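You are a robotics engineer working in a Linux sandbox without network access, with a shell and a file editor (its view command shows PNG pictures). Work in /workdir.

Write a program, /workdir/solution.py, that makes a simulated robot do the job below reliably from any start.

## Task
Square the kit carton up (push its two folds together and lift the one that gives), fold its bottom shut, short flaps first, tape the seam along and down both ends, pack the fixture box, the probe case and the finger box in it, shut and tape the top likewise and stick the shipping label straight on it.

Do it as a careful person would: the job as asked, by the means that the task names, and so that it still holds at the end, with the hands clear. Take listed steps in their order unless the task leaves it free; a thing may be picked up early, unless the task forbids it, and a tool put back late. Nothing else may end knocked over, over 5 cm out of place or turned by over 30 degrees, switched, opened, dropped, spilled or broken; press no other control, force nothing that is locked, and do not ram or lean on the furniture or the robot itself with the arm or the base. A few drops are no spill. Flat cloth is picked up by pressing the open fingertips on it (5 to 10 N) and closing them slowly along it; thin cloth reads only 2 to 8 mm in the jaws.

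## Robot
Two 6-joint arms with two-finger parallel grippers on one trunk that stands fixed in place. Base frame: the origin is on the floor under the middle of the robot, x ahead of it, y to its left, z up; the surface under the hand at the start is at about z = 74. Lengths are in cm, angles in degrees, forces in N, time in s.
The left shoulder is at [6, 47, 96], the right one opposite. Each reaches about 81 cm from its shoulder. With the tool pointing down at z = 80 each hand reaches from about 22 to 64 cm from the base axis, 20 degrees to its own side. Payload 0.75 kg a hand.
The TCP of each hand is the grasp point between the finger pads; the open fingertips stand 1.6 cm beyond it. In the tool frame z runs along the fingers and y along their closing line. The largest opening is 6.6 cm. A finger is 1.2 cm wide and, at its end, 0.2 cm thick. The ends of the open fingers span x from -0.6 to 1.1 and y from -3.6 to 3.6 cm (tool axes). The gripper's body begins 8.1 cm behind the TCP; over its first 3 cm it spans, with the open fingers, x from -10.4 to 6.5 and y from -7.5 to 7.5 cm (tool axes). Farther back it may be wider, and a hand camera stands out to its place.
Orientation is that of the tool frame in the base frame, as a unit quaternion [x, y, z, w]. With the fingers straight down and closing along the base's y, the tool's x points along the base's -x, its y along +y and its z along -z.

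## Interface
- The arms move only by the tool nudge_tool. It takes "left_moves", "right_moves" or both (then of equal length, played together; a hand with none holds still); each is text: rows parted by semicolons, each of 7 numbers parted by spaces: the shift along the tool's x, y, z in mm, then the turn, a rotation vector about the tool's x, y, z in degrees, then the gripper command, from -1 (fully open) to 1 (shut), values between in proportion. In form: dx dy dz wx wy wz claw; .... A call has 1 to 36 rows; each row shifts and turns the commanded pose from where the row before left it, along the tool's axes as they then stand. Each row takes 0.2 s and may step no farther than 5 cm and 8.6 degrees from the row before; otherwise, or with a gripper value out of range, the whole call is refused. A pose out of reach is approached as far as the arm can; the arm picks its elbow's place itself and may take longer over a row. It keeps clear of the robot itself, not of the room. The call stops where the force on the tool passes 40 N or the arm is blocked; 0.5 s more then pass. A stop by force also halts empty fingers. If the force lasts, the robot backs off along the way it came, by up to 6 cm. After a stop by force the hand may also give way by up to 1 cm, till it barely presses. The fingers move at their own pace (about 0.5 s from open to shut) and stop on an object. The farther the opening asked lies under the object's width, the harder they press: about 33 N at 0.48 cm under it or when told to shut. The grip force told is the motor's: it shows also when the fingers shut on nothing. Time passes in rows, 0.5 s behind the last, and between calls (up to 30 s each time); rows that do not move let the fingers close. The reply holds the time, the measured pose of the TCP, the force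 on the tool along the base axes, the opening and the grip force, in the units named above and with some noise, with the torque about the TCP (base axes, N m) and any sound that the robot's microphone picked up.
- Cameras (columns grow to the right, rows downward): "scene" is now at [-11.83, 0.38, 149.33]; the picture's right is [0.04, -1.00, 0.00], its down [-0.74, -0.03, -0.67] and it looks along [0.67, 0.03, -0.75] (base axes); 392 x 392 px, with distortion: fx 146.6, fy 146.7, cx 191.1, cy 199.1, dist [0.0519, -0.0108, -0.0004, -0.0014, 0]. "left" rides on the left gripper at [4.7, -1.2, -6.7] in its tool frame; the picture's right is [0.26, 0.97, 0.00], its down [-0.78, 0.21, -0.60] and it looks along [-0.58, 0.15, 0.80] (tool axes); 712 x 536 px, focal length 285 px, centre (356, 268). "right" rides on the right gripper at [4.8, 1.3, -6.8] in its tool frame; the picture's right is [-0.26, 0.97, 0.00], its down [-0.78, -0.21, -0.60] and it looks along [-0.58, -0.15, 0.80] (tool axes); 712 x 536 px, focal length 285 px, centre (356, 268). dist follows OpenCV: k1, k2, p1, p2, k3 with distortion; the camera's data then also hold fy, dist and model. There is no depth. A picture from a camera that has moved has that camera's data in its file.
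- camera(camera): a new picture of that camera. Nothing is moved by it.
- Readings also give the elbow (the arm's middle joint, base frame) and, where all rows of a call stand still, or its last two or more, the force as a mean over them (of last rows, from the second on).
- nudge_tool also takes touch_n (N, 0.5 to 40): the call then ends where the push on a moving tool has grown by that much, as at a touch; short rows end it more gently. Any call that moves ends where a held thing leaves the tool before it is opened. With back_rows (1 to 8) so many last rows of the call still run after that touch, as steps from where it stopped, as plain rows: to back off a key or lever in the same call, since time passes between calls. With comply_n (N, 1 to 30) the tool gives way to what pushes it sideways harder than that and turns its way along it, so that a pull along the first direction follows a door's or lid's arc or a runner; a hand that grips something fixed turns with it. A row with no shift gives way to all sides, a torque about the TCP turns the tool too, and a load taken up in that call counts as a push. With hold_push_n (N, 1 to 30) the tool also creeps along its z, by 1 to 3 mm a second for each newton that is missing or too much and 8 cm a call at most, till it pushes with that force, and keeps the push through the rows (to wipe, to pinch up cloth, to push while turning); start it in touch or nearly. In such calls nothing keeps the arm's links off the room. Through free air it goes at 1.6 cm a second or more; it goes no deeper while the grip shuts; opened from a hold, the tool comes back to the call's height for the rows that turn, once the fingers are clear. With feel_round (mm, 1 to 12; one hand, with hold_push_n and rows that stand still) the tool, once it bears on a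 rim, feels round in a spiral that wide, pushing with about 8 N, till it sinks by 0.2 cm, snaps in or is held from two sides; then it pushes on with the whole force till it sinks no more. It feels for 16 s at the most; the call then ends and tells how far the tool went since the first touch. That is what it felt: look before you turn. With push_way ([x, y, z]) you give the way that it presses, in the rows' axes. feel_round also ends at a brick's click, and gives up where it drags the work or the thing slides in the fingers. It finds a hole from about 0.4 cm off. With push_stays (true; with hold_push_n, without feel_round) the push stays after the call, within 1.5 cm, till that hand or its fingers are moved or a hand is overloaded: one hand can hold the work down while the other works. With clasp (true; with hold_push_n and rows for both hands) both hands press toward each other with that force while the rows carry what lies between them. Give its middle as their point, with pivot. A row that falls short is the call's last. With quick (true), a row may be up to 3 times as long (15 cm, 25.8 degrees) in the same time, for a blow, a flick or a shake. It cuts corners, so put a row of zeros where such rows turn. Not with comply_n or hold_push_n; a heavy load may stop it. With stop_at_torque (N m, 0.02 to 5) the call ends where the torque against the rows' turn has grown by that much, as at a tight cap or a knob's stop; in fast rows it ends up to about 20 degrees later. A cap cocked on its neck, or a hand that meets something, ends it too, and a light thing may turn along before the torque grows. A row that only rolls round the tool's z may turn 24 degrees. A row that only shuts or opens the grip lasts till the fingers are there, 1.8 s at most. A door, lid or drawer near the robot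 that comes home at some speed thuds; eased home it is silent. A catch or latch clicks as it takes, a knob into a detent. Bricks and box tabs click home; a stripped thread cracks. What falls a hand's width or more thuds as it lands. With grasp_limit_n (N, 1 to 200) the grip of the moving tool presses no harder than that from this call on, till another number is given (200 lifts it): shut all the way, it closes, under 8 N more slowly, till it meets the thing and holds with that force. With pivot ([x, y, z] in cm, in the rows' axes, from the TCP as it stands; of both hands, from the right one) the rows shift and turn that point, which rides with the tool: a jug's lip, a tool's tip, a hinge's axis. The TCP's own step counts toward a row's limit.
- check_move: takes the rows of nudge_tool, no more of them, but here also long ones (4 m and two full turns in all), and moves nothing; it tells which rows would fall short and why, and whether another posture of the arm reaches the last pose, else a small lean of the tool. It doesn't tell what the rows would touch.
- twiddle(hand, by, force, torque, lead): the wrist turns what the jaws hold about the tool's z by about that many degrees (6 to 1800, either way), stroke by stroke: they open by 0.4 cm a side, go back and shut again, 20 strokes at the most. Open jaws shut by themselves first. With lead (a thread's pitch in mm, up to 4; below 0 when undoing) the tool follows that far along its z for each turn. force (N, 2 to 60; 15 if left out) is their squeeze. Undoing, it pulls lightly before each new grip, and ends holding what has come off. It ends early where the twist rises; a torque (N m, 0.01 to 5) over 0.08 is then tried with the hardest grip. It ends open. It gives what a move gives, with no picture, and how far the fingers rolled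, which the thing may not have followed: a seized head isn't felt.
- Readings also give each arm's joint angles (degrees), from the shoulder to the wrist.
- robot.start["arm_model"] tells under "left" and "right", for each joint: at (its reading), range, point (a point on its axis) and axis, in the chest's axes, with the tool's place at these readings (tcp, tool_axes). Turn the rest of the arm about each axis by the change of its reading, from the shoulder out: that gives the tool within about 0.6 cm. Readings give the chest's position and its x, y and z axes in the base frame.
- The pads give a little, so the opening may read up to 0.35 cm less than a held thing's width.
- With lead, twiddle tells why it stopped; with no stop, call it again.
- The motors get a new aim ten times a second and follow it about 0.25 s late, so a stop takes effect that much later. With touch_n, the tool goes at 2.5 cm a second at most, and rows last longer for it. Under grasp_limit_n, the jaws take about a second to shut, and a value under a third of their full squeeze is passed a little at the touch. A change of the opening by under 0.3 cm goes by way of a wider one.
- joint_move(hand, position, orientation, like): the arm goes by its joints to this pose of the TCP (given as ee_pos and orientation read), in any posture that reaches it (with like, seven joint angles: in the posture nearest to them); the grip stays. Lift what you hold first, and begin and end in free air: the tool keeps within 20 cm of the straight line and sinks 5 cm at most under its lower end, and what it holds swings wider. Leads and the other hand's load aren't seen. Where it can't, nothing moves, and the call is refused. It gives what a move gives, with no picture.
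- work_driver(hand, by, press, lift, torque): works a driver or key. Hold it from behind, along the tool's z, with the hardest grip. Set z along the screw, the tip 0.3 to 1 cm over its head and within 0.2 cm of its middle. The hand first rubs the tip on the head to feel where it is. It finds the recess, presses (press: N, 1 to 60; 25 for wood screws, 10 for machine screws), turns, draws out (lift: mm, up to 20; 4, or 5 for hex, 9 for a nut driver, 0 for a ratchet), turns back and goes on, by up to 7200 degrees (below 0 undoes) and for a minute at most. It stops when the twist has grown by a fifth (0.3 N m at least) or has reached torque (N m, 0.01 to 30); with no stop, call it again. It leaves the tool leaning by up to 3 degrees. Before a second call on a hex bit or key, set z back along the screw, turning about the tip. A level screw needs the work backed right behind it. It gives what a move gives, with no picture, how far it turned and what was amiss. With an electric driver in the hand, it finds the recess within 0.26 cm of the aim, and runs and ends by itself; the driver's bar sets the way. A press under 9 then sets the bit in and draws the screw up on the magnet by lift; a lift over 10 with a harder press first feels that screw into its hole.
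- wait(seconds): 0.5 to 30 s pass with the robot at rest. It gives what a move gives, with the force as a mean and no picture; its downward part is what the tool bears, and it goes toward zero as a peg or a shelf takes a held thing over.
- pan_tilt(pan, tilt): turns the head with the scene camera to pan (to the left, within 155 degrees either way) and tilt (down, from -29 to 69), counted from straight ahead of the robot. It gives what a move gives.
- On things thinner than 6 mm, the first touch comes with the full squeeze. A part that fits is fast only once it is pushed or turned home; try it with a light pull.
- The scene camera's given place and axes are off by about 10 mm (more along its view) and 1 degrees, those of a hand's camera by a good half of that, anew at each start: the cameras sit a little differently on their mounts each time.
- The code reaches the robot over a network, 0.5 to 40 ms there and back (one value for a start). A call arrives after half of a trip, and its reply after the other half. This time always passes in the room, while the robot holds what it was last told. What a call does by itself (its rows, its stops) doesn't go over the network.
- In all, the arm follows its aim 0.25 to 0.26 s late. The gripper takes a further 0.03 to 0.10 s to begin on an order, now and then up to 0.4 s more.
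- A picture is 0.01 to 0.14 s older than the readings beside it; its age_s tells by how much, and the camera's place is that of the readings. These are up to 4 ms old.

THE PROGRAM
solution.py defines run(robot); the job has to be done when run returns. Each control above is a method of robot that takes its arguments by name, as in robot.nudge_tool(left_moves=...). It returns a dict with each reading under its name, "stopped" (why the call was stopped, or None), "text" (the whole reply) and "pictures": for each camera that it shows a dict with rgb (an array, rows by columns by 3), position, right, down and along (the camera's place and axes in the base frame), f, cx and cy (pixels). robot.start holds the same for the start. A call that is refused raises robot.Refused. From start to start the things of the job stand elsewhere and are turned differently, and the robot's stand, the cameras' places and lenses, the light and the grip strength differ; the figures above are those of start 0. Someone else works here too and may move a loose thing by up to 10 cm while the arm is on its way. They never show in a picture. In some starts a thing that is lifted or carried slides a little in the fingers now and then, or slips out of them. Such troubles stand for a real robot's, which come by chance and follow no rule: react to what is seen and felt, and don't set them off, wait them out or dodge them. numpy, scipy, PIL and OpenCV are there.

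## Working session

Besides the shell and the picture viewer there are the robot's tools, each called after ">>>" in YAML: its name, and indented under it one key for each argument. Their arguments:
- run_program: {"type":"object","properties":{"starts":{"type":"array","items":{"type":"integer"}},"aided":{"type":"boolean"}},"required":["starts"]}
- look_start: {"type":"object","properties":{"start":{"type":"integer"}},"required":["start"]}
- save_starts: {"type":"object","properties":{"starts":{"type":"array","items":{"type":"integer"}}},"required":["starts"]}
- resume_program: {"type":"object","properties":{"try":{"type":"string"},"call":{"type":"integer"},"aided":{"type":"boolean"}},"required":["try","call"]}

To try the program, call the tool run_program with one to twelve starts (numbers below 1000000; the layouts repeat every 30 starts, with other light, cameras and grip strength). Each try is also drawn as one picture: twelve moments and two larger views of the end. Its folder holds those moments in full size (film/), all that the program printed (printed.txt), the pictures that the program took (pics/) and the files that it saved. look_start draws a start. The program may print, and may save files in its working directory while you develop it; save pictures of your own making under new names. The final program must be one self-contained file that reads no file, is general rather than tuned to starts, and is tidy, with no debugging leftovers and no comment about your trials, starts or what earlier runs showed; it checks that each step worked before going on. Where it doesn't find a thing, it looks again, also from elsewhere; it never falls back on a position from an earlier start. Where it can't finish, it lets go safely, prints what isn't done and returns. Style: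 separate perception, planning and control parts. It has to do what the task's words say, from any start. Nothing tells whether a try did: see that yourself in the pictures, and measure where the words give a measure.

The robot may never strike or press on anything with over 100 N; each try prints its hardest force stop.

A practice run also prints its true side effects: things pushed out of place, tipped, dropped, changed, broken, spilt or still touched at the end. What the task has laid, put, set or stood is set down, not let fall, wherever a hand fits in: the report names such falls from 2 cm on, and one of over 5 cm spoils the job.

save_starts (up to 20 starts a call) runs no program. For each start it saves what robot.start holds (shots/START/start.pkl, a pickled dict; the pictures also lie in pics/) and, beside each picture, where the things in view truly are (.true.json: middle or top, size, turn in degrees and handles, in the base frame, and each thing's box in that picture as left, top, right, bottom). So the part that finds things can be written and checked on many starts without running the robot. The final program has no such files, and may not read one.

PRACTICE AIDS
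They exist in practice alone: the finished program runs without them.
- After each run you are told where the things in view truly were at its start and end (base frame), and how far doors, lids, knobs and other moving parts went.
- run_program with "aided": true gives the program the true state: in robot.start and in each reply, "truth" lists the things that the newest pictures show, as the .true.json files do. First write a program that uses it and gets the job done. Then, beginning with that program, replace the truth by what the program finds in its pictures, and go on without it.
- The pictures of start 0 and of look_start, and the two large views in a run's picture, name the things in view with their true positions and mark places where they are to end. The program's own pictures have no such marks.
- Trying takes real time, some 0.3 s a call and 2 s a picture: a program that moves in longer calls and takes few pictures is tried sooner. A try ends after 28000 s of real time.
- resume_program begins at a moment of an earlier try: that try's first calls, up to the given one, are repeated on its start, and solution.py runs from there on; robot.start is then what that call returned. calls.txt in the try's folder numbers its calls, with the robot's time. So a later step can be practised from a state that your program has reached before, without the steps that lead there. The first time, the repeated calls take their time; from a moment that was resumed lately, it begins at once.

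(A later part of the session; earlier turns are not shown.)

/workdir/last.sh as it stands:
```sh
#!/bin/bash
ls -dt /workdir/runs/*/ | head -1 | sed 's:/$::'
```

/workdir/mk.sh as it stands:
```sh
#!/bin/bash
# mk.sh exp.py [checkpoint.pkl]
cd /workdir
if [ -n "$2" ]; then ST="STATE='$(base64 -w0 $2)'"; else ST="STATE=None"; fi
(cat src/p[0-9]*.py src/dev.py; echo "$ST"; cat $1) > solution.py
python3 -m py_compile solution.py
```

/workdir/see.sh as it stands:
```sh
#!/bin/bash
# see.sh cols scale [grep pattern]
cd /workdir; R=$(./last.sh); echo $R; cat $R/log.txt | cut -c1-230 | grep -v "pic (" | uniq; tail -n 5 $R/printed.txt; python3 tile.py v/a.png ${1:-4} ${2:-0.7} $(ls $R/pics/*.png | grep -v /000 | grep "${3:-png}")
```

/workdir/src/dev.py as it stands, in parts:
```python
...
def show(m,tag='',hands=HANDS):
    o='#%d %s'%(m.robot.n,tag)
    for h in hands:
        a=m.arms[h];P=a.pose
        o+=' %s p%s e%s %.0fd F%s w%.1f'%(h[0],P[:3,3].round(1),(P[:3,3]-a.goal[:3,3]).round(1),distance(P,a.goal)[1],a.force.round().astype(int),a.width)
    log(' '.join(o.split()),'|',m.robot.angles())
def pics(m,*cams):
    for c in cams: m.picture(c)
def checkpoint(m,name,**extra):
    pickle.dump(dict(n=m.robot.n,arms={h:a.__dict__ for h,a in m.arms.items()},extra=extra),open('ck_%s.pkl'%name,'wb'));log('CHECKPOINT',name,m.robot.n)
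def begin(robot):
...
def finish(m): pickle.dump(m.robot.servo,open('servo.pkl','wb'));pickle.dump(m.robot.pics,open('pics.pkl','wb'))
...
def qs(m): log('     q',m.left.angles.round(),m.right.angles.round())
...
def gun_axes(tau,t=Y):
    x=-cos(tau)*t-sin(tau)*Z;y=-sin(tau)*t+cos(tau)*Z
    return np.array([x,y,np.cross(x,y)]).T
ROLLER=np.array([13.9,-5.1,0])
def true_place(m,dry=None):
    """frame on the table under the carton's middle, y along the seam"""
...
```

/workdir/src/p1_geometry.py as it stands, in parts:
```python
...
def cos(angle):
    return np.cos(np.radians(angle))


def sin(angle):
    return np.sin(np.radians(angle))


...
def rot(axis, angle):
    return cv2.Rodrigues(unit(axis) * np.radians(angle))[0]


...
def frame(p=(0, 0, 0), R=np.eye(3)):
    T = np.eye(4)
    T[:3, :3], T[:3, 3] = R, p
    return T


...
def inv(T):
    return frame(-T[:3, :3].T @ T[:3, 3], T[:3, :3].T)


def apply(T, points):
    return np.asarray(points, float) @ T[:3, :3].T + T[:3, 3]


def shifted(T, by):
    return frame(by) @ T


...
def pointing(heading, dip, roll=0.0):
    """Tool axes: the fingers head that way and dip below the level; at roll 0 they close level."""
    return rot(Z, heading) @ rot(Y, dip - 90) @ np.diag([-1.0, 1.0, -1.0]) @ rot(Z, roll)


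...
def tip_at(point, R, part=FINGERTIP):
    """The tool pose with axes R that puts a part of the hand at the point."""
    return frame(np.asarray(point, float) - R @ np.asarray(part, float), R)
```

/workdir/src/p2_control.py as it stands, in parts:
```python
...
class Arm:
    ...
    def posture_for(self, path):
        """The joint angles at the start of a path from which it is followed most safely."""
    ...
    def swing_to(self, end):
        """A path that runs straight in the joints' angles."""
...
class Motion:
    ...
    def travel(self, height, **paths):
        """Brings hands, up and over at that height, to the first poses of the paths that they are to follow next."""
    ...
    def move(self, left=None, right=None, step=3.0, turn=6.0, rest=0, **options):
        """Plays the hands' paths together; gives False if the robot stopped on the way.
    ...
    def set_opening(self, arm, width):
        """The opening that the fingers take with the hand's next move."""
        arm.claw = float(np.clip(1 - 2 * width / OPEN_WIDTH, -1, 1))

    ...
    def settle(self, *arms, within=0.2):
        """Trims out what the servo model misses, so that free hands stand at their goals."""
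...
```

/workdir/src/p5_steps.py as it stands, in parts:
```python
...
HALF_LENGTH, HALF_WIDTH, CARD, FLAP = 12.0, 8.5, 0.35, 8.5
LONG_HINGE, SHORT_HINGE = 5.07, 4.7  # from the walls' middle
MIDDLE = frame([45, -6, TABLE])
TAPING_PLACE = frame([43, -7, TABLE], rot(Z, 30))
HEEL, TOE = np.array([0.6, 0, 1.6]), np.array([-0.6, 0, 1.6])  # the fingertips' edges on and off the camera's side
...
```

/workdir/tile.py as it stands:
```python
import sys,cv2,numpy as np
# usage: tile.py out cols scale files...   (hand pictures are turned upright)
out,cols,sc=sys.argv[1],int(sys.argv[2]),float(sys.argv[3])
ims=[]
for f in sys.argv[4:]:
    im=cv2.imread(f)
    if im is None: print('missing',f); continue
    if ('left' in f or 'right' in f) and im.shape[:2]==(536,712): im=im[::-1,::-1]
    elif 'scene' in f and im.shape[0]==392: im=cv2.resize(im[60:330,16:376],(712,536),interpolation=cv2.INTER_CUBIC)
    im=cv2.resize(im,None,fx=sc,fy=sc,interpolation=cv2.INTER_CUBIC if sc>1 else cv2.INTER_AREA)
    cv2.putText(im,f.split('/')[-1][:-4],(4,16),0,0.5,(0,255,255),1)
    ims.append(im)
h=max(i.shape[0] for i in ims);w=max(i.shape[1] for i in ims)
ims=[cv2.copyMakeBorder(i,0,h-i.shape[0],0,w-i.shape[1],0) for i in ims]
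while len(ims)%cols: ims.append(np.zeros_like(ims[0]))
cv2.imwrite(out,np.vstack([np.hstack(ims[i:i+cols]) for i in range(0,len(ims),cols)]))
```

>>> resume_program:
  try: "034_start0"
  call: 64
  aided: true

```text
start 0: the program ran to its end; ended at 139 s after 17 calls; force stops 0; side effects: pk carton back bottom is still touched; picture: runs/035_start0/film.png
truly, at the start (base frame, cm): kit carton middle [48.0, 3.5, 74.2], turned -90.0 degrees; fixture box middle [37.5, 27.2, 76.2], turned -162.0 degrees; kit carton inside top [43.5, 3.5, 82.8], turned -90.0 degrees; probe case middle [48.6, 27.9, 75.4], turned -80.0 degrees; finger box middle [35.8, -29.9, 75.7], turned -81.0 degrees; shipping label middle [60.7, 31.7, 81.5], turned -107.0 degrees; kit carton back bottom flap middle [38.6, -13.5, 75.2], turned to 0.0 degrees (shut 90.0, open 0.0); kit carton back wall middle [48.0, -13.5, 75.2], turned to 178.0 degrees (shut 90.0, open 0.0); kit carton front bottom flap middle [38.6, 3.5, 74.2], turned to 0.0 degrees (shut 90.0, open 0.0); kit carton left bottom flap middle [39.0, 7.0, 74.9], turned to 0.0 degrees (shut 90.0, open 0.0); kit carton left wall middle [48.0, 7.0, 74.9], turned to 2.0 degrees (shut 90.0, open 0.0); kit carton back top flap middle [57.4, -13.5, 75.2], turned to 0.0 degrees (shut 90.0, open 0.0); label feeder middle [63.2, 30.9, 77.7], turned -107.0 degrees; kit carton left top flap middle [57.0, 7.0, 74.9], turned to 0.0 degrees (shut 90.0, open 0.0); kit carton front top flap middle [57.4, 3.5, 74.2], turned to 0.0 degrees (shut 90.0, open 0.0); red tape gun middle [51.6, -42.4, 76.9], turned 26.0 degrees
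truly, at the end (base frame, cm): kit carton middle [41.7, -10.3, 87.6], turned -45.0 degrees; fixture box middle [37.5, 27.2, 76.2], turned -162.0 degrees; kit carton inside top [47.8, -4.2, 92.1], turned -45.0 degrees; probe case middle [48.6, 27.9, 75.4], turned -80.0 degrees; finger box middle [35.8, -29.9, 75.7], turned -81.0 degrees; shipping label middle [60.7, 31.7, 81.5], turned -107.0 degrees; kit carton left bottom flap middle [42.3, 1.0, 92.5], turned to 88.2 degrees (shut 90.0, open 0.0); kit carton left wall middle [39.4, 4.2, 87.6], turned to 87.7 degrees (shut 90.0, open 0.0); kit carton back bottom flap middle [54.3, 1.5, 97.0], turned to 0.4 degrees (shut 90.0, open 0.0); kit carton front bottom flap middle [42.7, -9.4, 96.8], turned to 18.1 degrees (shut 90.0, open 0.0); kit carton back wall middle [54.4, 1.6, 87.6], turned to 92.3 degrees (shut 90.0, open 0.0); kit carton left top flap middle [39.4, 4.2, 78.7], turned to 0.0 degrees (shut 90.0, open 0.0); kit carton right bottom flap middle [53.8, -9.8, 92.8], turned to 84.0 degrees (shut 90.0, open 0.0); kit carton back top flap middle [54.2, 1.4, 78.3], turned to 3.0 degrees (shut 90.0, open 0.0); kit carton front top flap middle [41.7, -10.4, 78.3], turned to -0.3 degrees (shut 90.0, open 0.0); kit carton right wall middle [56.7, -12.9, 87.6], turned to 87.7 degrees (shut 90.0, open 0.0)
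truly, parts that move: kit carton back bottom flap turns from 90 (shut) to 0 (open) degrees: 0 at the start, -3.2 to 6 on the way, 0.4 at the end; kit carton back wall turns from 90 (shut) to 0 (open) degrees: 178 at the start, 87.9 to 178 on the way, 92.3 at the end; kit carton front bottom flap turns from 90 (shut) to 0 (open) degrees: 0 at the start, -1.3 to 38.9 on the way, 18.1 at the end; kit carton left bottom flap turns from 90 (shut) to 0 (open) degrees: 0 at the start, 0 to 165.9 on the way, 88.2 at the end; kit carton left wall turns from 90 (shut) to 0 (open) degrees: 2 at the start, 2 to 92.1 on the way, 87.7 at the end; kit carton back top flap turns from 90 (shut) to 0 (open) degrees: 0 at the start, -0.5 to 17.1 on the way, 3 at the end; kit carton left top flap turns from 90 (shut) to 0 (open) degrees: 0 at the start, 0 to 0 on the way, 0 at the end; kit carton front top flap turns from 90 (shut) to 0 (open) degrees: 0 at the start, -13.6 to 1.5 on the way, -0.3 at the end
```

```bash
cd /workdir && ./see.sh 3 0.7
```

```text
/workdir/runs/035_start0
[44.1  -6.55 74.  ] 30.668926649714937
     q [ 42.  20.  84.  18.  38. -27.] [ 59.  -3. 115. -32.  36.  49.]
#68 ready l p[45.7 5.6 99.6] e[-0. 0. 0.1] 0d F[ 1 -1 3] w6.6 r p[ 33.4 -12.9 99.6] e[-0.1 -0.1 -0.1] 0d F[1 1 3] w6.6 | bb=-1.3 bt=0.8 fb=-1.3 ft=0.7 lb=88.0 lw=87.7 rb=80.0 c[36.5, -10.7, 87.6] y-59 t90
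CHECKPOINT m 68
#69 20 l p[43.3 4.4 99.1] e[ 0.9 0.8 -0.2] 1d F[10 -2 1] w6.6 r p[ 37.4 -10.4 99.5] e[-0.1 0.1 0.1] 0d F[-8 -8 2] w6.6 | bb=6.0 bt=2.2 fb=16.3 lb=88.0 lw=88.6 rb=80.1 c[38.4, -11.5, 87.6] y-53 t90
#70 55 l p[44.8 5.8 99. ] e[ 2.4 2.3 -0.4] 3d F[14 4 0] w6.6 r p[40.1 -8.6 99. ] e[-0.4 0. 0.9] 1d F[-15 -15 10] w6.5 | bb=3.5 bt=11.1 fb=26.7 ft=-5.7 lb=88.1 lw=88.0 rb=80.6 c[40.4, -10.4, 87.6] y-50 t90
#71 90 l p[45.8 7. 98.7] e[ 3.4 3.4 -0.6] 5d F[15 8 -3] w6.6 r p[41.4 -7.4 98.4] e[-0.3 0.5 3.8] 4d F[-15 -17 32] w6.5 | bb=1.0 bt=17.1 fb=31.4 ft=-13.6 lb=88.5 lw=87.7 rb=81.4 c[41.5, -9.4, 87.4] y-48 t90
   AUDIT #73 arms 3.3 apart
   #73 ! stopped in row 6 (left hand): the arm was blocked (hand on something outside); the commanded pose is now the measured one
#73 50 l p[45.9 7.2 98.8] e[0. 0. 0.] 0d F[-3 5 0] w6.6 r p[41.5 -7.4 98.5] e[0. 0. 0.] 0d F[-2 -3 4] w6.6 | bb=0.6 bt=14.6 fb=32.2 ft=-1.4 lb=88.5 lw=87.7 rb=82.0 c[41.6, -9.4, 87.6] y-48 t91
   AUDIT #74 arms 3.9 apart
   #74 ! stopped in row 15 (left hand): the arm was blocked (hand on something outside); the commanded pose is now the measured one
#74 90 l p[45.6 6.7 98.7] e[0. 0. 0.] 0d F[-3 5 -2] w6.6 r p[41.5 -7.5 98.6] e[-0.1 -0.2 0. ] 0d F[ 0 -1 2] w6.6 | bb=4.8 bt=10.1 fb=32.1 lb=88.1 lw=88.2 rb=82.8 c[41.5, -9.5, 87.7] y-48 t90
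   AUDIT #75 arms 3.9 apart
   #75 ! stopped in row 18 (left hand): the arm was blocked (hand on something outside); the commanded pose is now the measured one
#75 press l p[44.8 6.5 94.5] e[0. 0. 0.] 0d F[-1 1 1] w6.6 r p[41.5 -8. 98.4] e[-0. -0.6 -0.1] 2d F[ 0 -1 3] w6.6 | bt=2.7 fb=38.9 lb=88.7 lw=87.7 rb=84.0 c[41.6, -10.4, 87.6] y-45 t90
#79 off l p[44.9 6.6 94.5] e[0.1 0.1 0. ] 0d F[-2 1 0] w6.6 r p[ 39.4 -13.8 107.5] e[-0.1 -0.4 1. ] 0d F[4 6 2] w6.6 | fb=18.1 lb=88.2 lw=87.7 rb=84.0 c[41.7, -10.3, 87.6] y-45 t90
CHECKPOINT n 81
```

View /workdir/v/a.png

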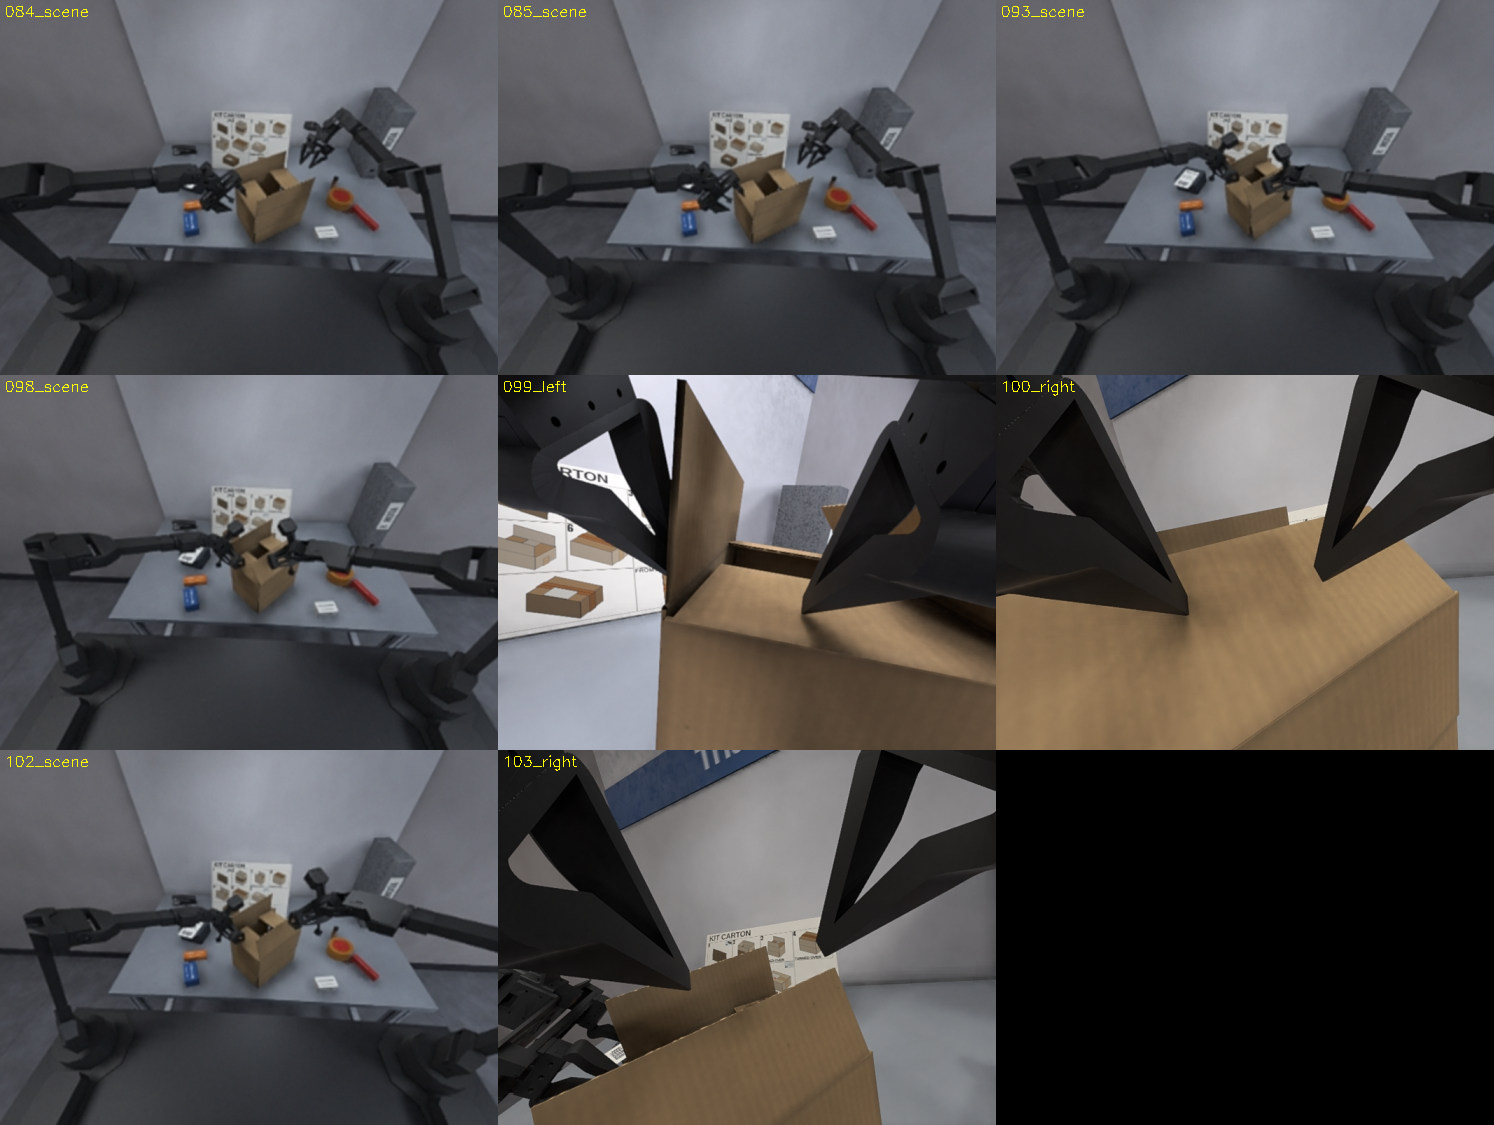

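```bash
cd /workdir
cat > src/e14.py <<'EOF'
def short_flaps(m,P,skew):
    L,R=m.left,m.right;H=FLAP+LONG_HINGE+SHORT_HINGE
    def outside(lean,d,gap=0,f=0,P=P,down=0,skew=0):
        return [(P@tip_at([side*skew,side*(12+CARD+gap),H-d],rot(X,-side*lean)@pointing(0,90),[0,side*3.3,1.6]),P[:3,:3]@[-side*f*skew/12.35,-side*f,-down]) for side in (1,-1)]
    def inside(lean,f):
        return [(P@tip_at([0,side*(12-CARD),H],rot(X,-side*lean)@pointing(0,90),[0,-side*3.3,-3.4]),P[:3,:3]@[0,side*f,0]) for side in (1,-1)]
    def go(*st,**k): m.move(*map(list,zip(*st)),**k)
    st=[outside(45,1.5,6.5),outside(45,1.5,2,5),outside(45,1.5,0,8),outside(30,1.8,0,5,down=3),outside(30,5.8,0.3,0,down=5),inside(22,7),inside(6,12)]
    m.move(shifted(L.goal,[0,5,0]),shifted(R.goal,[0,-5,0]))
    l,r=map(list,zip(*st))
    m.travel(95,left=l,right=r);qs(m)
    for k,s in enumerate(st[1:]): go(s,step=.7,turn=3);show(m,'s%d'%k)
    go(inside(22,0),outside(30,5.8,1.2),outside(30,1,1.2),outside(35,1.3,1.2,skew=skew),step=.8,turn=3);show(m,'up')
    for f in (3,6,9):
        go(outside(35,1.3,0,f,down=1,skew=skew),step=.4,rest=2);show(m,'f%d'%f)
    T=TAPING_PLACE
    go(outside(30,1.5,0,5,skew=skew),outside(30,1.3,0,5,T,skew=skew),step=.8,turn=3);show(m,'drag')
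    go(outside(30,1.5,0.5,0,T,skew=skew),outside(35,1.5,2,0,T,skew=skew),outside(35,-3,6,0,T),step=.8,turn=3);show(m,'off')
def long_flaps(m,P):
    L,R=m.left,m.right;H=FLAP+2*LONG_HINGE
    def on_flap(side,b,r,y,gap):
        turn=rot(Y,-side*b)
        return [side*HALF_WIDTH,y,H]+turn@[side*(CARD+gap),0,r],P[:3,:3]@turn@(-side*X)*(gap==0)
    def near(b,gap=0,f=None):
        p,n=on_flap(-1,b,6.3,0,gap)
        return P@tip_at(p,pointing(0,50),TOE if b<50 else HEEL),n*(f or 2+3*b/90)
    def far(b,gap=0,f=None,y=9,r=5.3):
        p,n=on_flap(1,b,r,y,gap)
        return P@tip_at(p,pointing(-90,53),HEEL+[0,3.3,0]),n*(f or 2+4*b/90)
    back=lambda b,gap=0:far(b,gap,y=1.5,r=6.5)
    l=[back(0,2),back(15),far(0,1)]+[far(b) for b in range(0,91,10)];r=[near(0,2)]+[near(b) for b in range(0,91,10)]
    m.travel(108,left=l,right=r);qs(m);show(m,'ready');checkpoint(m,'m')
    m.move([back(0),back(8),back(14)],[near(0),near(12),near(25)],step=.6);show(m,'25')
    m.move([back(14),back(12),back(8)],[near(b) for b in (35,45,55)],step=.6);show(m,'55')
    m.move([back(4),back(0),back(0,1)],[near(b) for b in (70,80,90)],step=.6);show(m,'90')
    m.move(far(0,1),near(90,f=12),step=1);show(m,'R press');pics(m,'scene');checkpoint(m,'n')
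    m.move([far(b) for b in (0,15,30)],step=.6);show(m,'30')
    m.move([far(b) for b in (45,60)],step=.6);show(m,'60')
    m.move([far(b) for b in (75,90)],step=.6);show(m,'90')
    m.move(far(90,f=12),step=.6,rest=2);show(m,'press');pics(m,'left','right')
    m.go(R,[shifted(R.goal,3*Z),shifted(R.goal,[-2,-6,8])],step=1.5);show(m,'off');pics(m,'scene','right');checkpoint(m,'o')
def run(robot):
    m=begin(robot)
    short_flaps(m,true_place(m,MIDDLE),-2.5);checkpoint(m,'l')
    long_flaps(m,true_place(m))
    finish(m)
EOF
./mk.sh src/e14.py runs/031_start0/ck_g.pkl && python3 dry.py 0 2>&1 | tail
```

```text
     q [29. 23. 92. 51. 53.  0.] [ 13.  16. 104.  52.  61. -14.]
     q [ 46.  37.  52.  10.  55. -17.] [ 61.  -5. 117. -33.  37.  52.]
   AUDIT #65 arms 3.3 apart
   AUDIT #66 arms 1.8 apart
   AUDIT #67 arms 1.8 apart
   AUDIT #70 arms 2.9 apart
   AUDIT #71 arms 2.9 apart
   AUDIT #72 arms 3.2 apart
   AUDIT #75 arms 3.2 apart
```

>>> resume_program:
  try: "031_start0"
  call: 42
  aided: true

```text
start 0: the program ran to its end; ended at 143 s after 40 calls; force stops 0; side effects: pk carton back bottom is still touched; pk carton front bottom is still touched; picture: runs/036_start0/film.png
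truly, at the start (base frame, cm): kit carton middle [48.0, 3.5, 74.2], turned -90.0 degrees; fixture box middle [37.5, 27.2, 76.2], turned -162.0 degrees; kit carton inside top [43.5, 3.5, 82.8], turned -90.0 degrees; probe case middle [48.6, 27.9, 75.4], turned -80.0 degrees; finger box middle [35.8, -29.9, 75.7], turned -81.0 degrees; shipping label middle [60.7, 31.7, 81.5], turned -107.0 degrees; kit carton back bottom flap middle [38.6, -13.5, 75.2], turned to 0.0 degrees (shut 90.0, open 0.0); kit carton back wall middle [48.0, -13.5, 75.2], turned to 178.0 degrees (shut 90.0, open 0.0); kit carton front bottom flap middle [38.6, 3.5, 74.2], turned to 0.0 degrees (shut 90.0, open 0.0); kit carton left bottom flap middle [39.0, 7.0, 74.9], turned to 0.0 degrees (shut 90.0, open 0.0); kit carton left wall middle [48.0, 7.0, 74.9], turned to 2.0 degrees (shut 90.0, open 0.0); kit carton back top flap middle [57.4, -13.5, 75.2], turned to 0.0 degrees (shut 90.0, open 0.0); label feeder middle [63.2, 30.9, 77.7], turned -107.0 degrees; kit carton left top flap middle [57.0, 7.0, 74.9], turned to 0.0 degrees (shut 90.0, open 0.0); kit carton front top flap middle [57.4, 3.5, 74.2], turned to 0.0 degrees (shut 90.0, open 0.0); red tape gun middle [51.6, -42.4, 76.9], turned 26.0 degrees
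truly, at the end (base frame, cm): kit carton middle [37.0, -10.6, 87.6], turned -56.0 degrees; fixture box middle [37.5, 27.2, 76.2], turned -162.0 degrees; kit carton inside top [44.2, -5.8, 92.1], turned -56.0 degrees; probe case middle [48.6, 27.9, 75.4], turned -80.0 degrees; finger box middle [35.8, -29.9, 75.7], turned -81.0 degrees; shipping label middle [60.7, 31.7, 81.5], turned -107.0 degrees; kit carton left bottom flap middle [39.8, 0.5, 91.5], turned to 101.1 degrees (shut 90.0, open 0.0); kit carton left wall middle [37.6, 4.1, 87.6], turned to 87.8 degrees (shut 90.0, open 0.0); kit carton front bottom flap middle [40.6, -8.2, 92.7], turned to 90.5 degrees (shut 90.0, open 0.0); kit carton back bottom flap middle [48.2, -3.9, 92.7], turned to 90.4 degrees (shut 90.0, open 0.0); kit carton right bottom flap middle [48.9, -12.5, 91.7], turned to 97.8 degrees (shut 90.0, open 0.0); kit carton back wall middle [51.8, -1.5, 87.6], turned to 92.2 degrees (shut 90.0, open 0.0); kit carton left top flap middle [37.6, 4.1, 78.6], turned to 0.0 degrees (shut 90.0, open 0.0); kit carton right wall middle [51.2, -16.2, 87.6], turned to 87.8 degrees (shut 90.0, open 0.0); kit carton front top flap middle [37.1, -10.5, 78.3], turned to 2.4 degrees (shut 90.0, open 0.0); red tape gun middle [51.6, -42.4, 76.9], turned 26.0 degrees
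truly, parts that move: kit carton back bottom flap turns from 90 (shut) to 0 (open) degrees: 0 at the start, -4.1 to 90.4 on the way, 90.4 at the end; kit carton back wall turns from 90 (shut) to 0 (open) degrees: 178 at the start, 90.3 to 178 on the way, 92.2 at the end; kit carton front bottom flap turns from 90 (shut) to 0 (open) degrees: 0 at the start, -2 to 90.5 on the way, 90.5 at the end; kit carton left bottom flap turns from 90 (shut) to 0 (open) degrees: 0 at the start, 0 to 172 on the way, 101.1 at the end; kit carton left wall turns from 90 (shut) to 0 (open) degrees: 2 at the start, 2 to 89.7 on the way, 87.8 at the end; kit carton back top flap turns from 90 (shut) to 0 (open) degrees: 0 at the start, -0.9 to 3 on the way, -0.2 at the end; kit carton left top flap turns from 90 (shut) to 0 (open) degrees: 0 at the start, 0 to 0 on the way, 0 at the end; kit carton front top flap turns from 90 (shut) to 0 (open) degrees: 0 at the start, -1.1 to 2.7 on the way, 2.4 at the end
```

```bash
cd /workdir && ./see.sh 3 0.7 'left\|right'
```

```text
/workdir/runs/036_start0
   AUDIT #45 right margin 8 at [   3.   35.   84. -121.  -97.  105.] step 3
     q [29. 22. 94. 52. 51.  1.] [ 13.  17. 103.  52.  62. -15.]
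#52 s0 l p[44.6 7. 94.5] e[ 0.1 -0. 0.2] 0d F[-6 10 0] w6.5 r p[ 45.3 -19.3 94.7] e[ 0.2 -0.1 0.4] 1d F[ -5 -10 1] w6.6 | bb=-4.1 bt=1.4 lb=10.6 lw=84.4 rb=53.2 c[36.9, -7.9, 87.7] y-87 t90
#53 s1 l p[45.4 5.6 94.7] e[0.8 0.5 0.5] 1d F[-6 15 2] w6.5 r p[ 45.8 -18.1 94.6] e[ 0.8 -0.8 0.4] 2d F[ -5 -13 2] w6.6 | bb=-3.6 bt=1.3 fb=-2.0 lb=44.9 lw=85.0 rb=54.8 c[37.7, -6.6, 87.9] y-87 t90
#54 s2 l p[44.9 4.2 94. ] e[0.3 0. 0.5] 1d F[-5 9 3] w6.6 r p[ 45.2 -16.4 93.8] e[ 0.2 -0. 0.3] 1d F[-6 -8 4] w6.6 | bb=-2.3 fb=-1.8 ft=1.1 lb=70.5 lw=87.1 rb=73.1 c[37.0, -6.2, 87.6] y-87 t90
#55 s3 l p[44.5 4.8 89.1] e[-0.1 0.3 -0.5] 1d F[ 0 -2 6] w6.6 r p[ 44.7 -16.9 89. ] e[-0.3 -0.2 -0.5] 0d F[1 1 6] w6.6 | bb=-1.5 bt=-0.9 fb=-1.5 ft=2.7 lb=121.7 lw=87.4 rb=122.4 c[36.7, -6.2, 87.6] y-87 t90
#56 s4 l p[44.4 7.9 87.4] e[-0.2 0.5 -0.5] 1d F[ 5 -12 1] w6.6 r p[ 45. -20.5 87.4] e[-0.1 -0.9 -0.4] 1d F[0 7 0] w6.6 | fb=-1.4 ft=0.9 lb=165.2 lw=84.9 rb=165.3 c[36.9, -6.2, 87.7] y-86 t90
#57 s5 l p[44.1 8.6 88.5] e[-0.4 0.1 -0. ] 1d F[-6 -6 -2] w6.6 r p[ 44.7 -20.9 88.6] e[-0.3 -0.2 0. ] 1d F[-5 8 -1] w6.6 | bb=-1.4 fb=-1.4 ft=1.0 lb=172.0 lw=86.1 rb=172.0 c[36.7, -6.2, 88.0] y-86 t90
#58 up l p[42. 5.6 94. ] e[-0.1 -0.1 -0.2] 1d F[ 7 -6 0] w6.6 r p[ 47.6 -17.9 94.3] e[ 0.1 -0.1 0.2] 0d F[-7 -3 0] w6.6 | bb=-1.4 fb=-1.4 ft=0.9 lb=168.6 lw=78.6 rb=168.7 c[37.1, -5.2, 87.6] y-86 t90
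#59 f3 l p[42.1 4.4 94.2] e[-0. -0. -0.] 0d F[-6 8 1] w6.6 r p[ 47.3 -16.5 94.2] e[-0.2 0.1 0.1] 0d F[-6 -6 0] w6.6 | bb=-1.4 fb=-1.4 ft=0.8 lb=108.9 lw=87.6 rb=109.3 c[37.1, -6.2, 87.6] y-86 t90
#60 f6 l p[42.1 4.4 94.2] e[ 0. -0.1 -0. ] 0d F[-7 12 -2] w6.6 r p[ 47.4 -16.5 94.2] e[-0.1 0.1 0.1] 0d F[-2 -7 1] w6.6 | bb=-1.4 fb=-1.4 ft=0.8 lb=100.2 lw=87.7 rb=100.5 c[37.1, -6.2, 87.6] y-86 t90
#61 f9 l p[42.3 4.3 94.2] e[ 0.2 -0.2 0. ] 1d F[-4 12 0] w6.6 r p[ 47.4 -16.5 94.2] e[-0.1 0.1 0.1] 0d F[ -5 -11 1] w6.6 | bb=-1.4 fb=-1.4 ft=0.8 lb=98.0 lw=89.7 rb=97.8 c[37.2, -6.4, 87.7] y-87 t90
#62 drag l p[35.8 0.4 94.1] e[ 0.1 -0.3 0. ] 1d F[ 3 -5 -1] w6.6 r p[ 50.2 -15. 94.1] e[-0.1 -0.3 0.1] 0d F[-6 -7 -2] w6.6 | bb=-1.4 fb=-1.4 ft=0.7 lb=97.9 lw=87.7 rb=97.8 c[36.4, -11.0, 87.8] y-58 t90
#63 off l p[34.6 7.4 98.3] e[-0.1 0.1 -0.2] 0d F[ 2 -6 0] w6.6 r p[ 51.2 -21.6 98.2] e[-0. -0.2 -0.3] 0d F[11 4 0] w6.6 | bb=-1.4 fb=-1.4 ft=0.7 lb=97.9 lw=87.7 rb=97.8 c[36.5, -11.0, 87.6] y-58 t90
CHECKPOINT l 63
     q [ 46.  37.  53.   8.  54. -14.] [ 58.  -4. 116. -29.  34.  44.]
#68 ready l p[ 49.3 -0.9 100.6] e[-0. -0. -0.2] 0d F[1 2 1] w6.6 r p[ 33.6 -13.3 99.8] e[-0.1 -0. -0. ] 0d F[-2 -4 -2] w6.6 | bb=-1.4 fb=-1.4 ft=0.7 lb=97.9 lw=87.7 rb=97.8 c[36.5, -11.0, 87.6] y-58 t90
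CHECKPOINT m 68
#69 25 l p[ 47.1 -2.1 100.1] e[ 0.9 0.7 -0.5] 1d F[ 9 -3 0] w6.6 r p[ 37.4 -10.6 99.7] e[-0.2 0.2 0.3] 1d F[-9 -8 3] w6.6 | bb=8.8 bt=3.0 fb=15.8 lb=97.9 lw=87.7 rb=97.8 c[37.0, -10.6, 87.6] y-56 t90
   AUDIT #70 arms 3.3 apart
#70 55 l p[ 47.4 -1.8 100.6] e[ 0.5 0.6 -0.1] 1d F[-4 10 -2] w6.6 r p[40.2 -8.7 97.9] e[-0.4 0.1 -0.2] 1d F[-9 -8 2] w6.6 | bb=8.8 bt=1.4 fb=47.5 ft=-1.1 lb=97.9 lw=87.7 rb=97.8 c[37.4, -10.3, 87.6] y-56 t90
   AUDIT #71 arms 1.8 apart
#71 90 l p[ 48.2 -1.4 100.7] e[-0.3 -0. -0.1] 0d F[-7 8 -2] w6.6 r p[41.3 -8. 94.6] e[-0.4 0.1 -0. ] 1d F[-1 3 10] w6.6 | bb=1.4 fb=90.4 lb=97.9 lw=87.7 rb=97.8 c[37.4, -10.4, 87.6] y-56 t90
   AUDIT #72 arms 1.8 apart
#72 R press l p[44.3 4.8 99.2] e[-0. -0.1 -0.4] 0d F[ 6 -7 0] w6.6 r p[41.3 -8. 94.6] e[-0.4 0.1 -0. ] 1d F[-1 2 18] w6.6 | bb=1.4 fb=90.5 lb=97.9 lw=87.7 rb=97.8 c[37.4, -10.4, 87.6] y-56 t90
CHECKPOINT n 73
#74 30 l p[43. 4.2 99. ] e[ 1.7 1.2 -0. ] 2d F[15 -4 2] w6.6 r p[41.2 -8. 94.5] e[-0.4 0.1 -0.1] 1d F[-4 0 22] w6.6 | bb=13.4 fb=90.5 lb=97.9 lw=87.8 rb=97.8 c[37.3, -10.4, 87.6] y-56 t90
   AUDIT #75 arms 2.9 apart
#75 60 l p[40.3 2.7 97. ] e[ 0.8 0.9 -0.2] 1d F[5 1 8] w6.6 r p[41.2 -8. 94.5] e[-0.4 0.1 -0.1] 1d F[-2 0 22] w6.6 | bb=58.2 fb=90.5 lb=97.9 lw=87.8 rb=97.8 c[37.3, -10.5, 87.6] y-56 t90
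   AUDIT #76 arms 2.9 apart
#76 90 l p[39.6 2.2 94.5] e[ 0.8 0.9 -0.1] 1d F[ 3 2 14] w6.6 r p[41.2 -8. 94.5] e[-0.4 0.1 -0.1] 1d F[-3 0 21] w6.6 | bb=89.9 fb=90.5 lb=97.9 lw=87.8 rb=97.8 c[37.2, -10.5, 87.6] y-56 t90
   AUDIT #77 arms 3.2 apart
#77 press l p[39.6 2.2 94.5] e[ 0.8 0.9 -0.1] 1d F[ 3 2 19] w6.6 r p[41.2 -8. 94.5] e[-0.4 0.1 -0.1] 1d F[-4 2 21] w6.6 | bb=90.3 fb=90.5 lb=100.2 lw=87.8 rb=97.8 c[37.2, -10.5, 87.6] y-56 t90
   AUDIT #80 arms 3.2 apart
#80 off l p[39.3 2.1 94.5] e[ 0.6 0.7 -0.1] 1d F[ 2 2 22] w6.6 r p[ 39.5 -14.2 102.7] e[-0.1 -0.1 0. ] 0d F[4 5 0] w6.6 | bb=90.4 fb=90.5 ft=2.4 lb=101.1 lw=87.8 rb=97.8 c[37.0, -10.6, 87.6] y-56 t90
CHECKPOINT o 82
```

```bash
cd /workdir
cat src/e7.py src/e8.py; ls runs/02[3-7]_start0/pics v/ | grep -v json | tr '\n' ' '
```

```text
def run(robot):
    m=begin(robot);L,R=m.left,m.right;m.robot.verbose='gun'
    t=m.robot.T('red tape gun');G=frame(t['centre'],rot(Z,t['yaw']))
    grip=frame([-4.3,-1.65,0],pointing(0,75))
    def hand(p,tau): return tip_at(p,gun_axes(tau),ROLLER)@grip
    P=G@grip;m.set_opening(R,4)
    m.go(R,[shifted(P,15*Z),shifted(P,6*Z)]);m.settle(R)
    m.go(R,P,step=1);m.grip(R,0);qs(m)
    R.load=np.r_[3.3,apply(inv(grip),[2,0,0])]
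    m.go(R,shifted(P,4*Z),step=.5,rest=1);show(m,'lifted',['right']);pics(m,'right')
    m.go(R,shifted(P,22*Z),step=1.5,turn=3)
    m.go(R,R.swing_to(hand([48,-18,84],80)),step=2,turn=4);show(m,'up',['right']);qs(m)
    m.set_opening(L,3)
    m.go(L,L.swing_to(tip_at([48,12,78],pointing(-90,50))));m.go(L,(tip_at([48,12,74.9],pointing(-90,50)),-10*Z),step=1)
    pics(m,'right','left','scene');show(m,'ready');qs(m)
    checkpoint(m,'t',grip=grip)
    finish(m)
def run(robot):
    m=begin(robot);L,R=m.left,m.right;m.robot.verbose='gun';grip=m.extra['grip']
    def hand(p,tau): return tip_at(p,gun_axes(tau),ROLLER)@grip
    def st(tag):
        t=m.robot.T('red tape gun');g=R.pose@inv(grip)
        log('#%d'%m.robot.n,tag,'roller',apply(g,ROLLER).round(1),'F',R.force,'T',m.reply['right_torque'],'w',R.width,'gun in hand',apply(inv(g),t['centre']).round(1),t['yaw'],t['tilt'],m.robot.T('kit carton')['centre'])
    for x,tau,f,ys in ((48,75,14,(-22,-15,-8,-1)),(45,45,8,(-22,-17,-12))):
        m.go(R,[shifted(R.goal,3*Z),hand([x,ys[0],79],tau)],step=1.5);m.settle(R);st('above')
        m.go(R,(hand([x,ys[0],76.3],tau),-f*Z),step=.4,rest=5);st('down')
        for y in ys[1:]:
            m.go(R,(hand([x,y,76.3],tau),-f*Z),step=.5,rest=1);st('y%d'%y)
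        m.go(R,shifted(R.goal,3*Z),step=.5)
        pics(m,'left','right','scene')
    finish(m)
runs/023_start0/pics: 000_left.png 000_right.png 000_scene.png 006_right.png 008_right.png 011_right.png 015_right.png 016_left.png 017_scene.png  runs/024_start0/pics: 000_left.png 000_right.png 000_scene.png  runs/025_start0/pics: 000_left.png 000_right.png 000_scene.png 009_right.png 017_right.png 018_left.png 019_scene.png  runs/026_start0/pics: 020_scene.png 023_left.png 030_left.png 031_right.png 032_scene.png 038_left.png 041_left.png 042_scene.png  runs/027_start0/pics: 021_scene.png 031_left.png 032_right.png 033_scene.png 042_left.png 043_right.png 044_scene.png  v/: a.png all.png b.png s0_hands.png s0_scene.png s1_hands.png s1_scene.png 
```

```bash
cd /workdir && python3 tile.py v/a.png 2 1.0 runs/025_start0/pics/018_left.png runs/026_start0/pics/023_left.png runs/026_start0/pics/030_left.png runs/023_start0/pics/006_right.png
```

```text
(no output)
```

View /workdir/v/a.png

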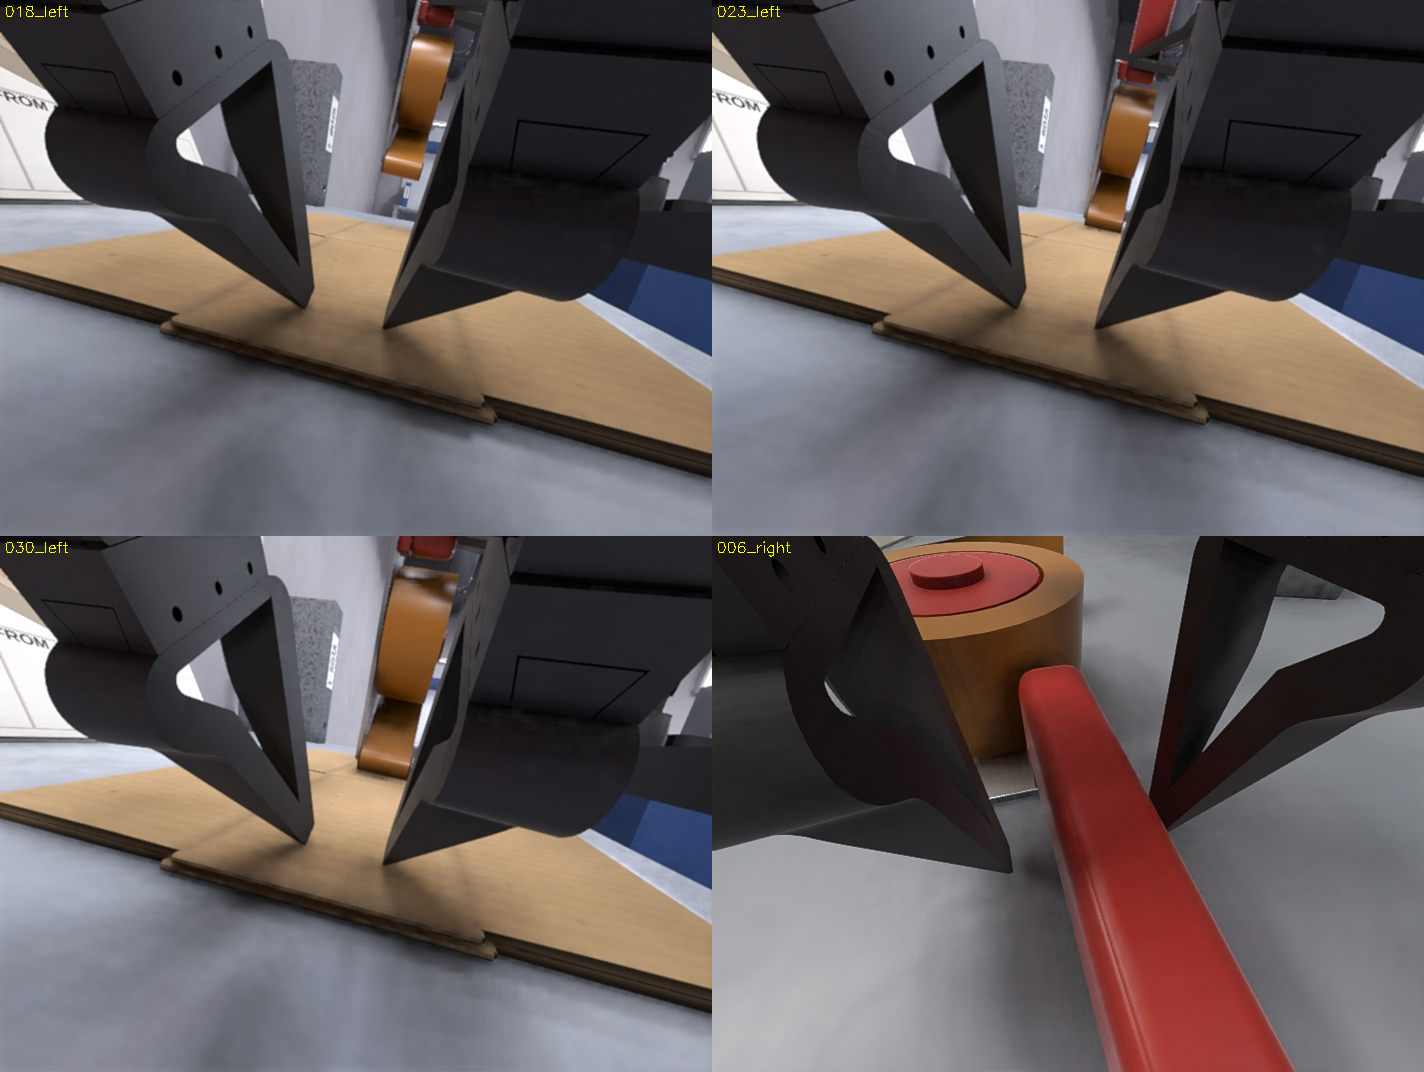

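```bash
cd /workdir && cat > src/e15.py <<'EOF'
def run(robot):
    m=begin(robot);L,R=m.left,m.right;m.robot.verbose='gun'
    P=true_place(m);H=FLAP+2*LONG_HINGE+CARD
    t=m.robot.T('red tape gun') or dict(centre=[51.6,-42.4,76.9],yaw=26);G=frame(t['centre'],rot(Z,t['yaw']))
    grip=frame([-4.3,-1.65,0],pointing(0,75))
    def hand(y,z,tau): return P@tip_at([0,y,z],gun_axes(tau),ROLLER)@grip
    T=G@grip;m.set_opening(R,4)
    m.travel(102,right=[shifted(T,6*Z),T]);
    m.go(R,T,step=1);m.grip(R,0);qs(m)
    R.load=np.r_[3.3,apply(inv(grip),[2,0,0])]
    m.go(R,shifted(T,4*Z),step=.5,rest=1);show(m,'lifted',['right'])
    m.go(R,shifted(T,22*Z),step=1.5,turn=3)
    q=R.posture_for([hand(-21,H,95),hand(-13.5,H-4.5,95),hand(0,H+1.2,80),hand(13.5,H-4.5,50)])
    m.go(R,R.swing_to(q),step=2,turn=4);show(m,'up',['right']);qs(m)
    m.go(R,hand(-15.5,H-4.5,95),step=1.5);m.settle(R);show(m,'ready')
    pics(m,'right','left','scene')
    checkpoint(m,'t',grip=grip,P=P,G=G)
    def at(y,z,tau,n,f): return hand(y,z,tau),P[:3,:3]@np.array([0,*n])*f
    m.go(R,at(-13.55,H-4.5,95,(1,0),6),step=.4,rest=4);show(m,'wall')
    m.go(R,at(-13.55,H,95,(1,0),6),step=.4);show(m,'wall top')
    m.go(R,[at(-12.35-1.2*cos(a),H+1.2*sin(a),95,(cos(a),-sin(a)),6) for a in (30,60,90)],step=.4);show(m,'edge')
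    m.go(R,at(-8,H+1.2,88,(0,-1),7),step=.5);show(m,'-8');pics(m,'left')
    m.go(R,at(-2,H+1.2,85,(0,-1),7),step=.5);show(m,'-2')
    pics(m,'right','left','scene');checkpoint(m,'u',grip=grip,P=P,G=G)
    finish(m)
EOF
./mk.sh src/e15.py runs/036_start0/ck_o.pkl && python3 dry.py 0 2>&1 | tail
```

```text
     q [53. 21. 91.  4. 31. -7.] [ -2.  28. 114.  16.  26. -41.]
     q [53. 21. 91.  4. 31. -7.] [ 12.   0. 109. 101.  19.  79.]
   AUDIT #97 right margin 8 at [ 25.  -2. 112. 129.   8.  55.] step 4
   AUDIT #98 right margin 5 at [ 27.  -3. 111. 123.   5.  61.] step 3
   AUDIT #99 right margin -87 at [ 40.  -3. 109. 262.  10. -81.] step 23
   AUDIT #101 right margin -96 at [ 51.   1. 105. 271.  22. -90.] step 1
```

>>> resume_program:
  try: "036_start0"
  call: 82
  aided: true

```text
start 0: the program ran to its end; ended at 189 s after 24 calls; force stops 0; side effects: pk carton back bottom is still touched; pk carton front bottom is still touched; pk gun is still touched; picture: runs/037_start0/film.png
truly, at the start (base frame, cm): kit carton middle [48.0, 3.5, 74.2], turned -90.0 degrees; fixture box middle [37.5, 27.2, 76.2], turned -162.0 degrees; kit carton inside top [43.5, 3.5, 82.8], turned -90.0 degrees; probe case middle [48.6, 27.9, 75.4], turned -80.0 degrees; finger box middle [35.8, -29.9, 75.7], turned -81.0 degrees; shipping label middle [60.7, 31.7, 81.5], turned -107.0 degrees; kit carton back bottom flap middle [38.6, -13.5, 75.2], turned to 0.0 degrees (shut 90.0, open 0.0); kit carton back wall middle [48.0, -13.5, 75.2], turned to 178.0 degrees (shut 90.0, open 0.0); kit carton front bottom flap middle [38.6, 3.5, 74.2], turned to 0.0 degrees (shut 90.0, open 0.0); kit carton left bottom flap middle [39.0, 7.0, 74.9], turned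 to 0.0 degrees (shut 90.0, open 0.0); kit carton left wall middle [48.0, 7.0, 74.9], turned to 2.0 degrees (shut 90.0, open 0.0); kit carton back top flap middle [57.4, -13.5, 75.2], turned to 0.0 degrees (shut 90.0, open 0.0); label feeder middle [63.2, 30.9, 77.7], turned -107.0 degrees; kit carton left top flap middle [57.0, 7.0, 74.9], turned to 0.0 degrees (shut 90.0, open 0.0); kit carton front top flap middle [57.4, 3.5, 74.2], turned to 0.0 degrees (shut 90.0, open 0.0); red tape gun middle [51.6, -42.4, 76.9], turned 26.0 degrees
truly, at the end (base frame, cm): kit carton middle [36.8, -10.8, 87.6], turned -56.0 degrees; fixture box middle [37.5, 27.2, 76.2], turned -162.0 degrees; kit carton inside top [44.0, -5.9, 92.1], turned -56.0 degrees; probe case middle [48.6, 27.9, 75.4], turned -80.0 degrees; finger box middle [35.8, -29.9, 75.7], turned -81.0 degrees; shipping label middle [60.7, 31.7, 81.5], turned -107.0 degrees; kit carton left bottom flap middle [39.6, 0.3, 91.5], turned to 101.1 degrees (shut 90.0, open 0.0); red tape gun middle [45.4, -9.0, 109.0], turned -14.0 degrees; kit carton left wall middle [37.4, 3.9, 87.6], turned to 87.7 degrees (shut 90.0, open 0.0); kit carton front bottom flap middle [40.4, -8.3, 92.7], turned to 90.5 degrees (shut 90.0, open 0.0); kit carton back bottom flap middle [48.0, -4.0, 92.7], turned to 90.5 degrees (shut 90.0, open 0.0); kit carton back wall middle [51.6, -1.6, 87.6], turned to 92.3 degrees (shut 90.0, open 0.0); kit carton left top flap middle [37.4, 3.9, 78.6], turned to 0.0 degrees (shut 90.0, open 0.0); kit carton front top flap middle [37.0, -10.6, 78.3], turned to 3.6 degrees (shut 90.0, open 0.0); kit carton right wall middle [51.0, -16.3, 87.6], turned to 87.7 degrees (shut 90.0, open 0.0); label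 feeder middle [63.2, 30.9, 77.7], turned -107.0 degrees
truly, parts that move: kit carton back bottom flap turns from 90 (shut) to 0 (open) degrees: 0 at the start, -4.1 to 90.5 on the way, 90.5 at the end; kit carton back wall turns from 90 (shut) to 0 (open) degrees: 178 at the start, 90.3 to 178 on the way, 92.3 at the end; kit carton front bottom flap turns from 90 (shut) to 0 (open) degrees: 0 at the start, -2 to 90.5 on the way, 90.5 at the end; kit carton left bottom flap turns from 90 (shut) to 0 (open) degrees: 0 at the start, 0 to 172 on the way, 101.1 at the end; kit carton left wall turns from 90 (shut) to 0 (open) degrees: 2 at the start, 2 to 89.7 on the way, 87.7 at the end; kit carton back top flap turns from 90 (shut) to 0 (open) degrees: 0 at the start, -3.3 to 3 on the way, -3.3 at the end; kit carton left top flap turns from 90 (shut) to 0 (open) degrees: 0 at the start, 0 to 0 on the way, 0 at the end; kit carton front top flap turns from 90 (shut) to 0 (open) degrees: 0 at the start, -1.1 to 3.6 on the way, 3.6 at the end
```

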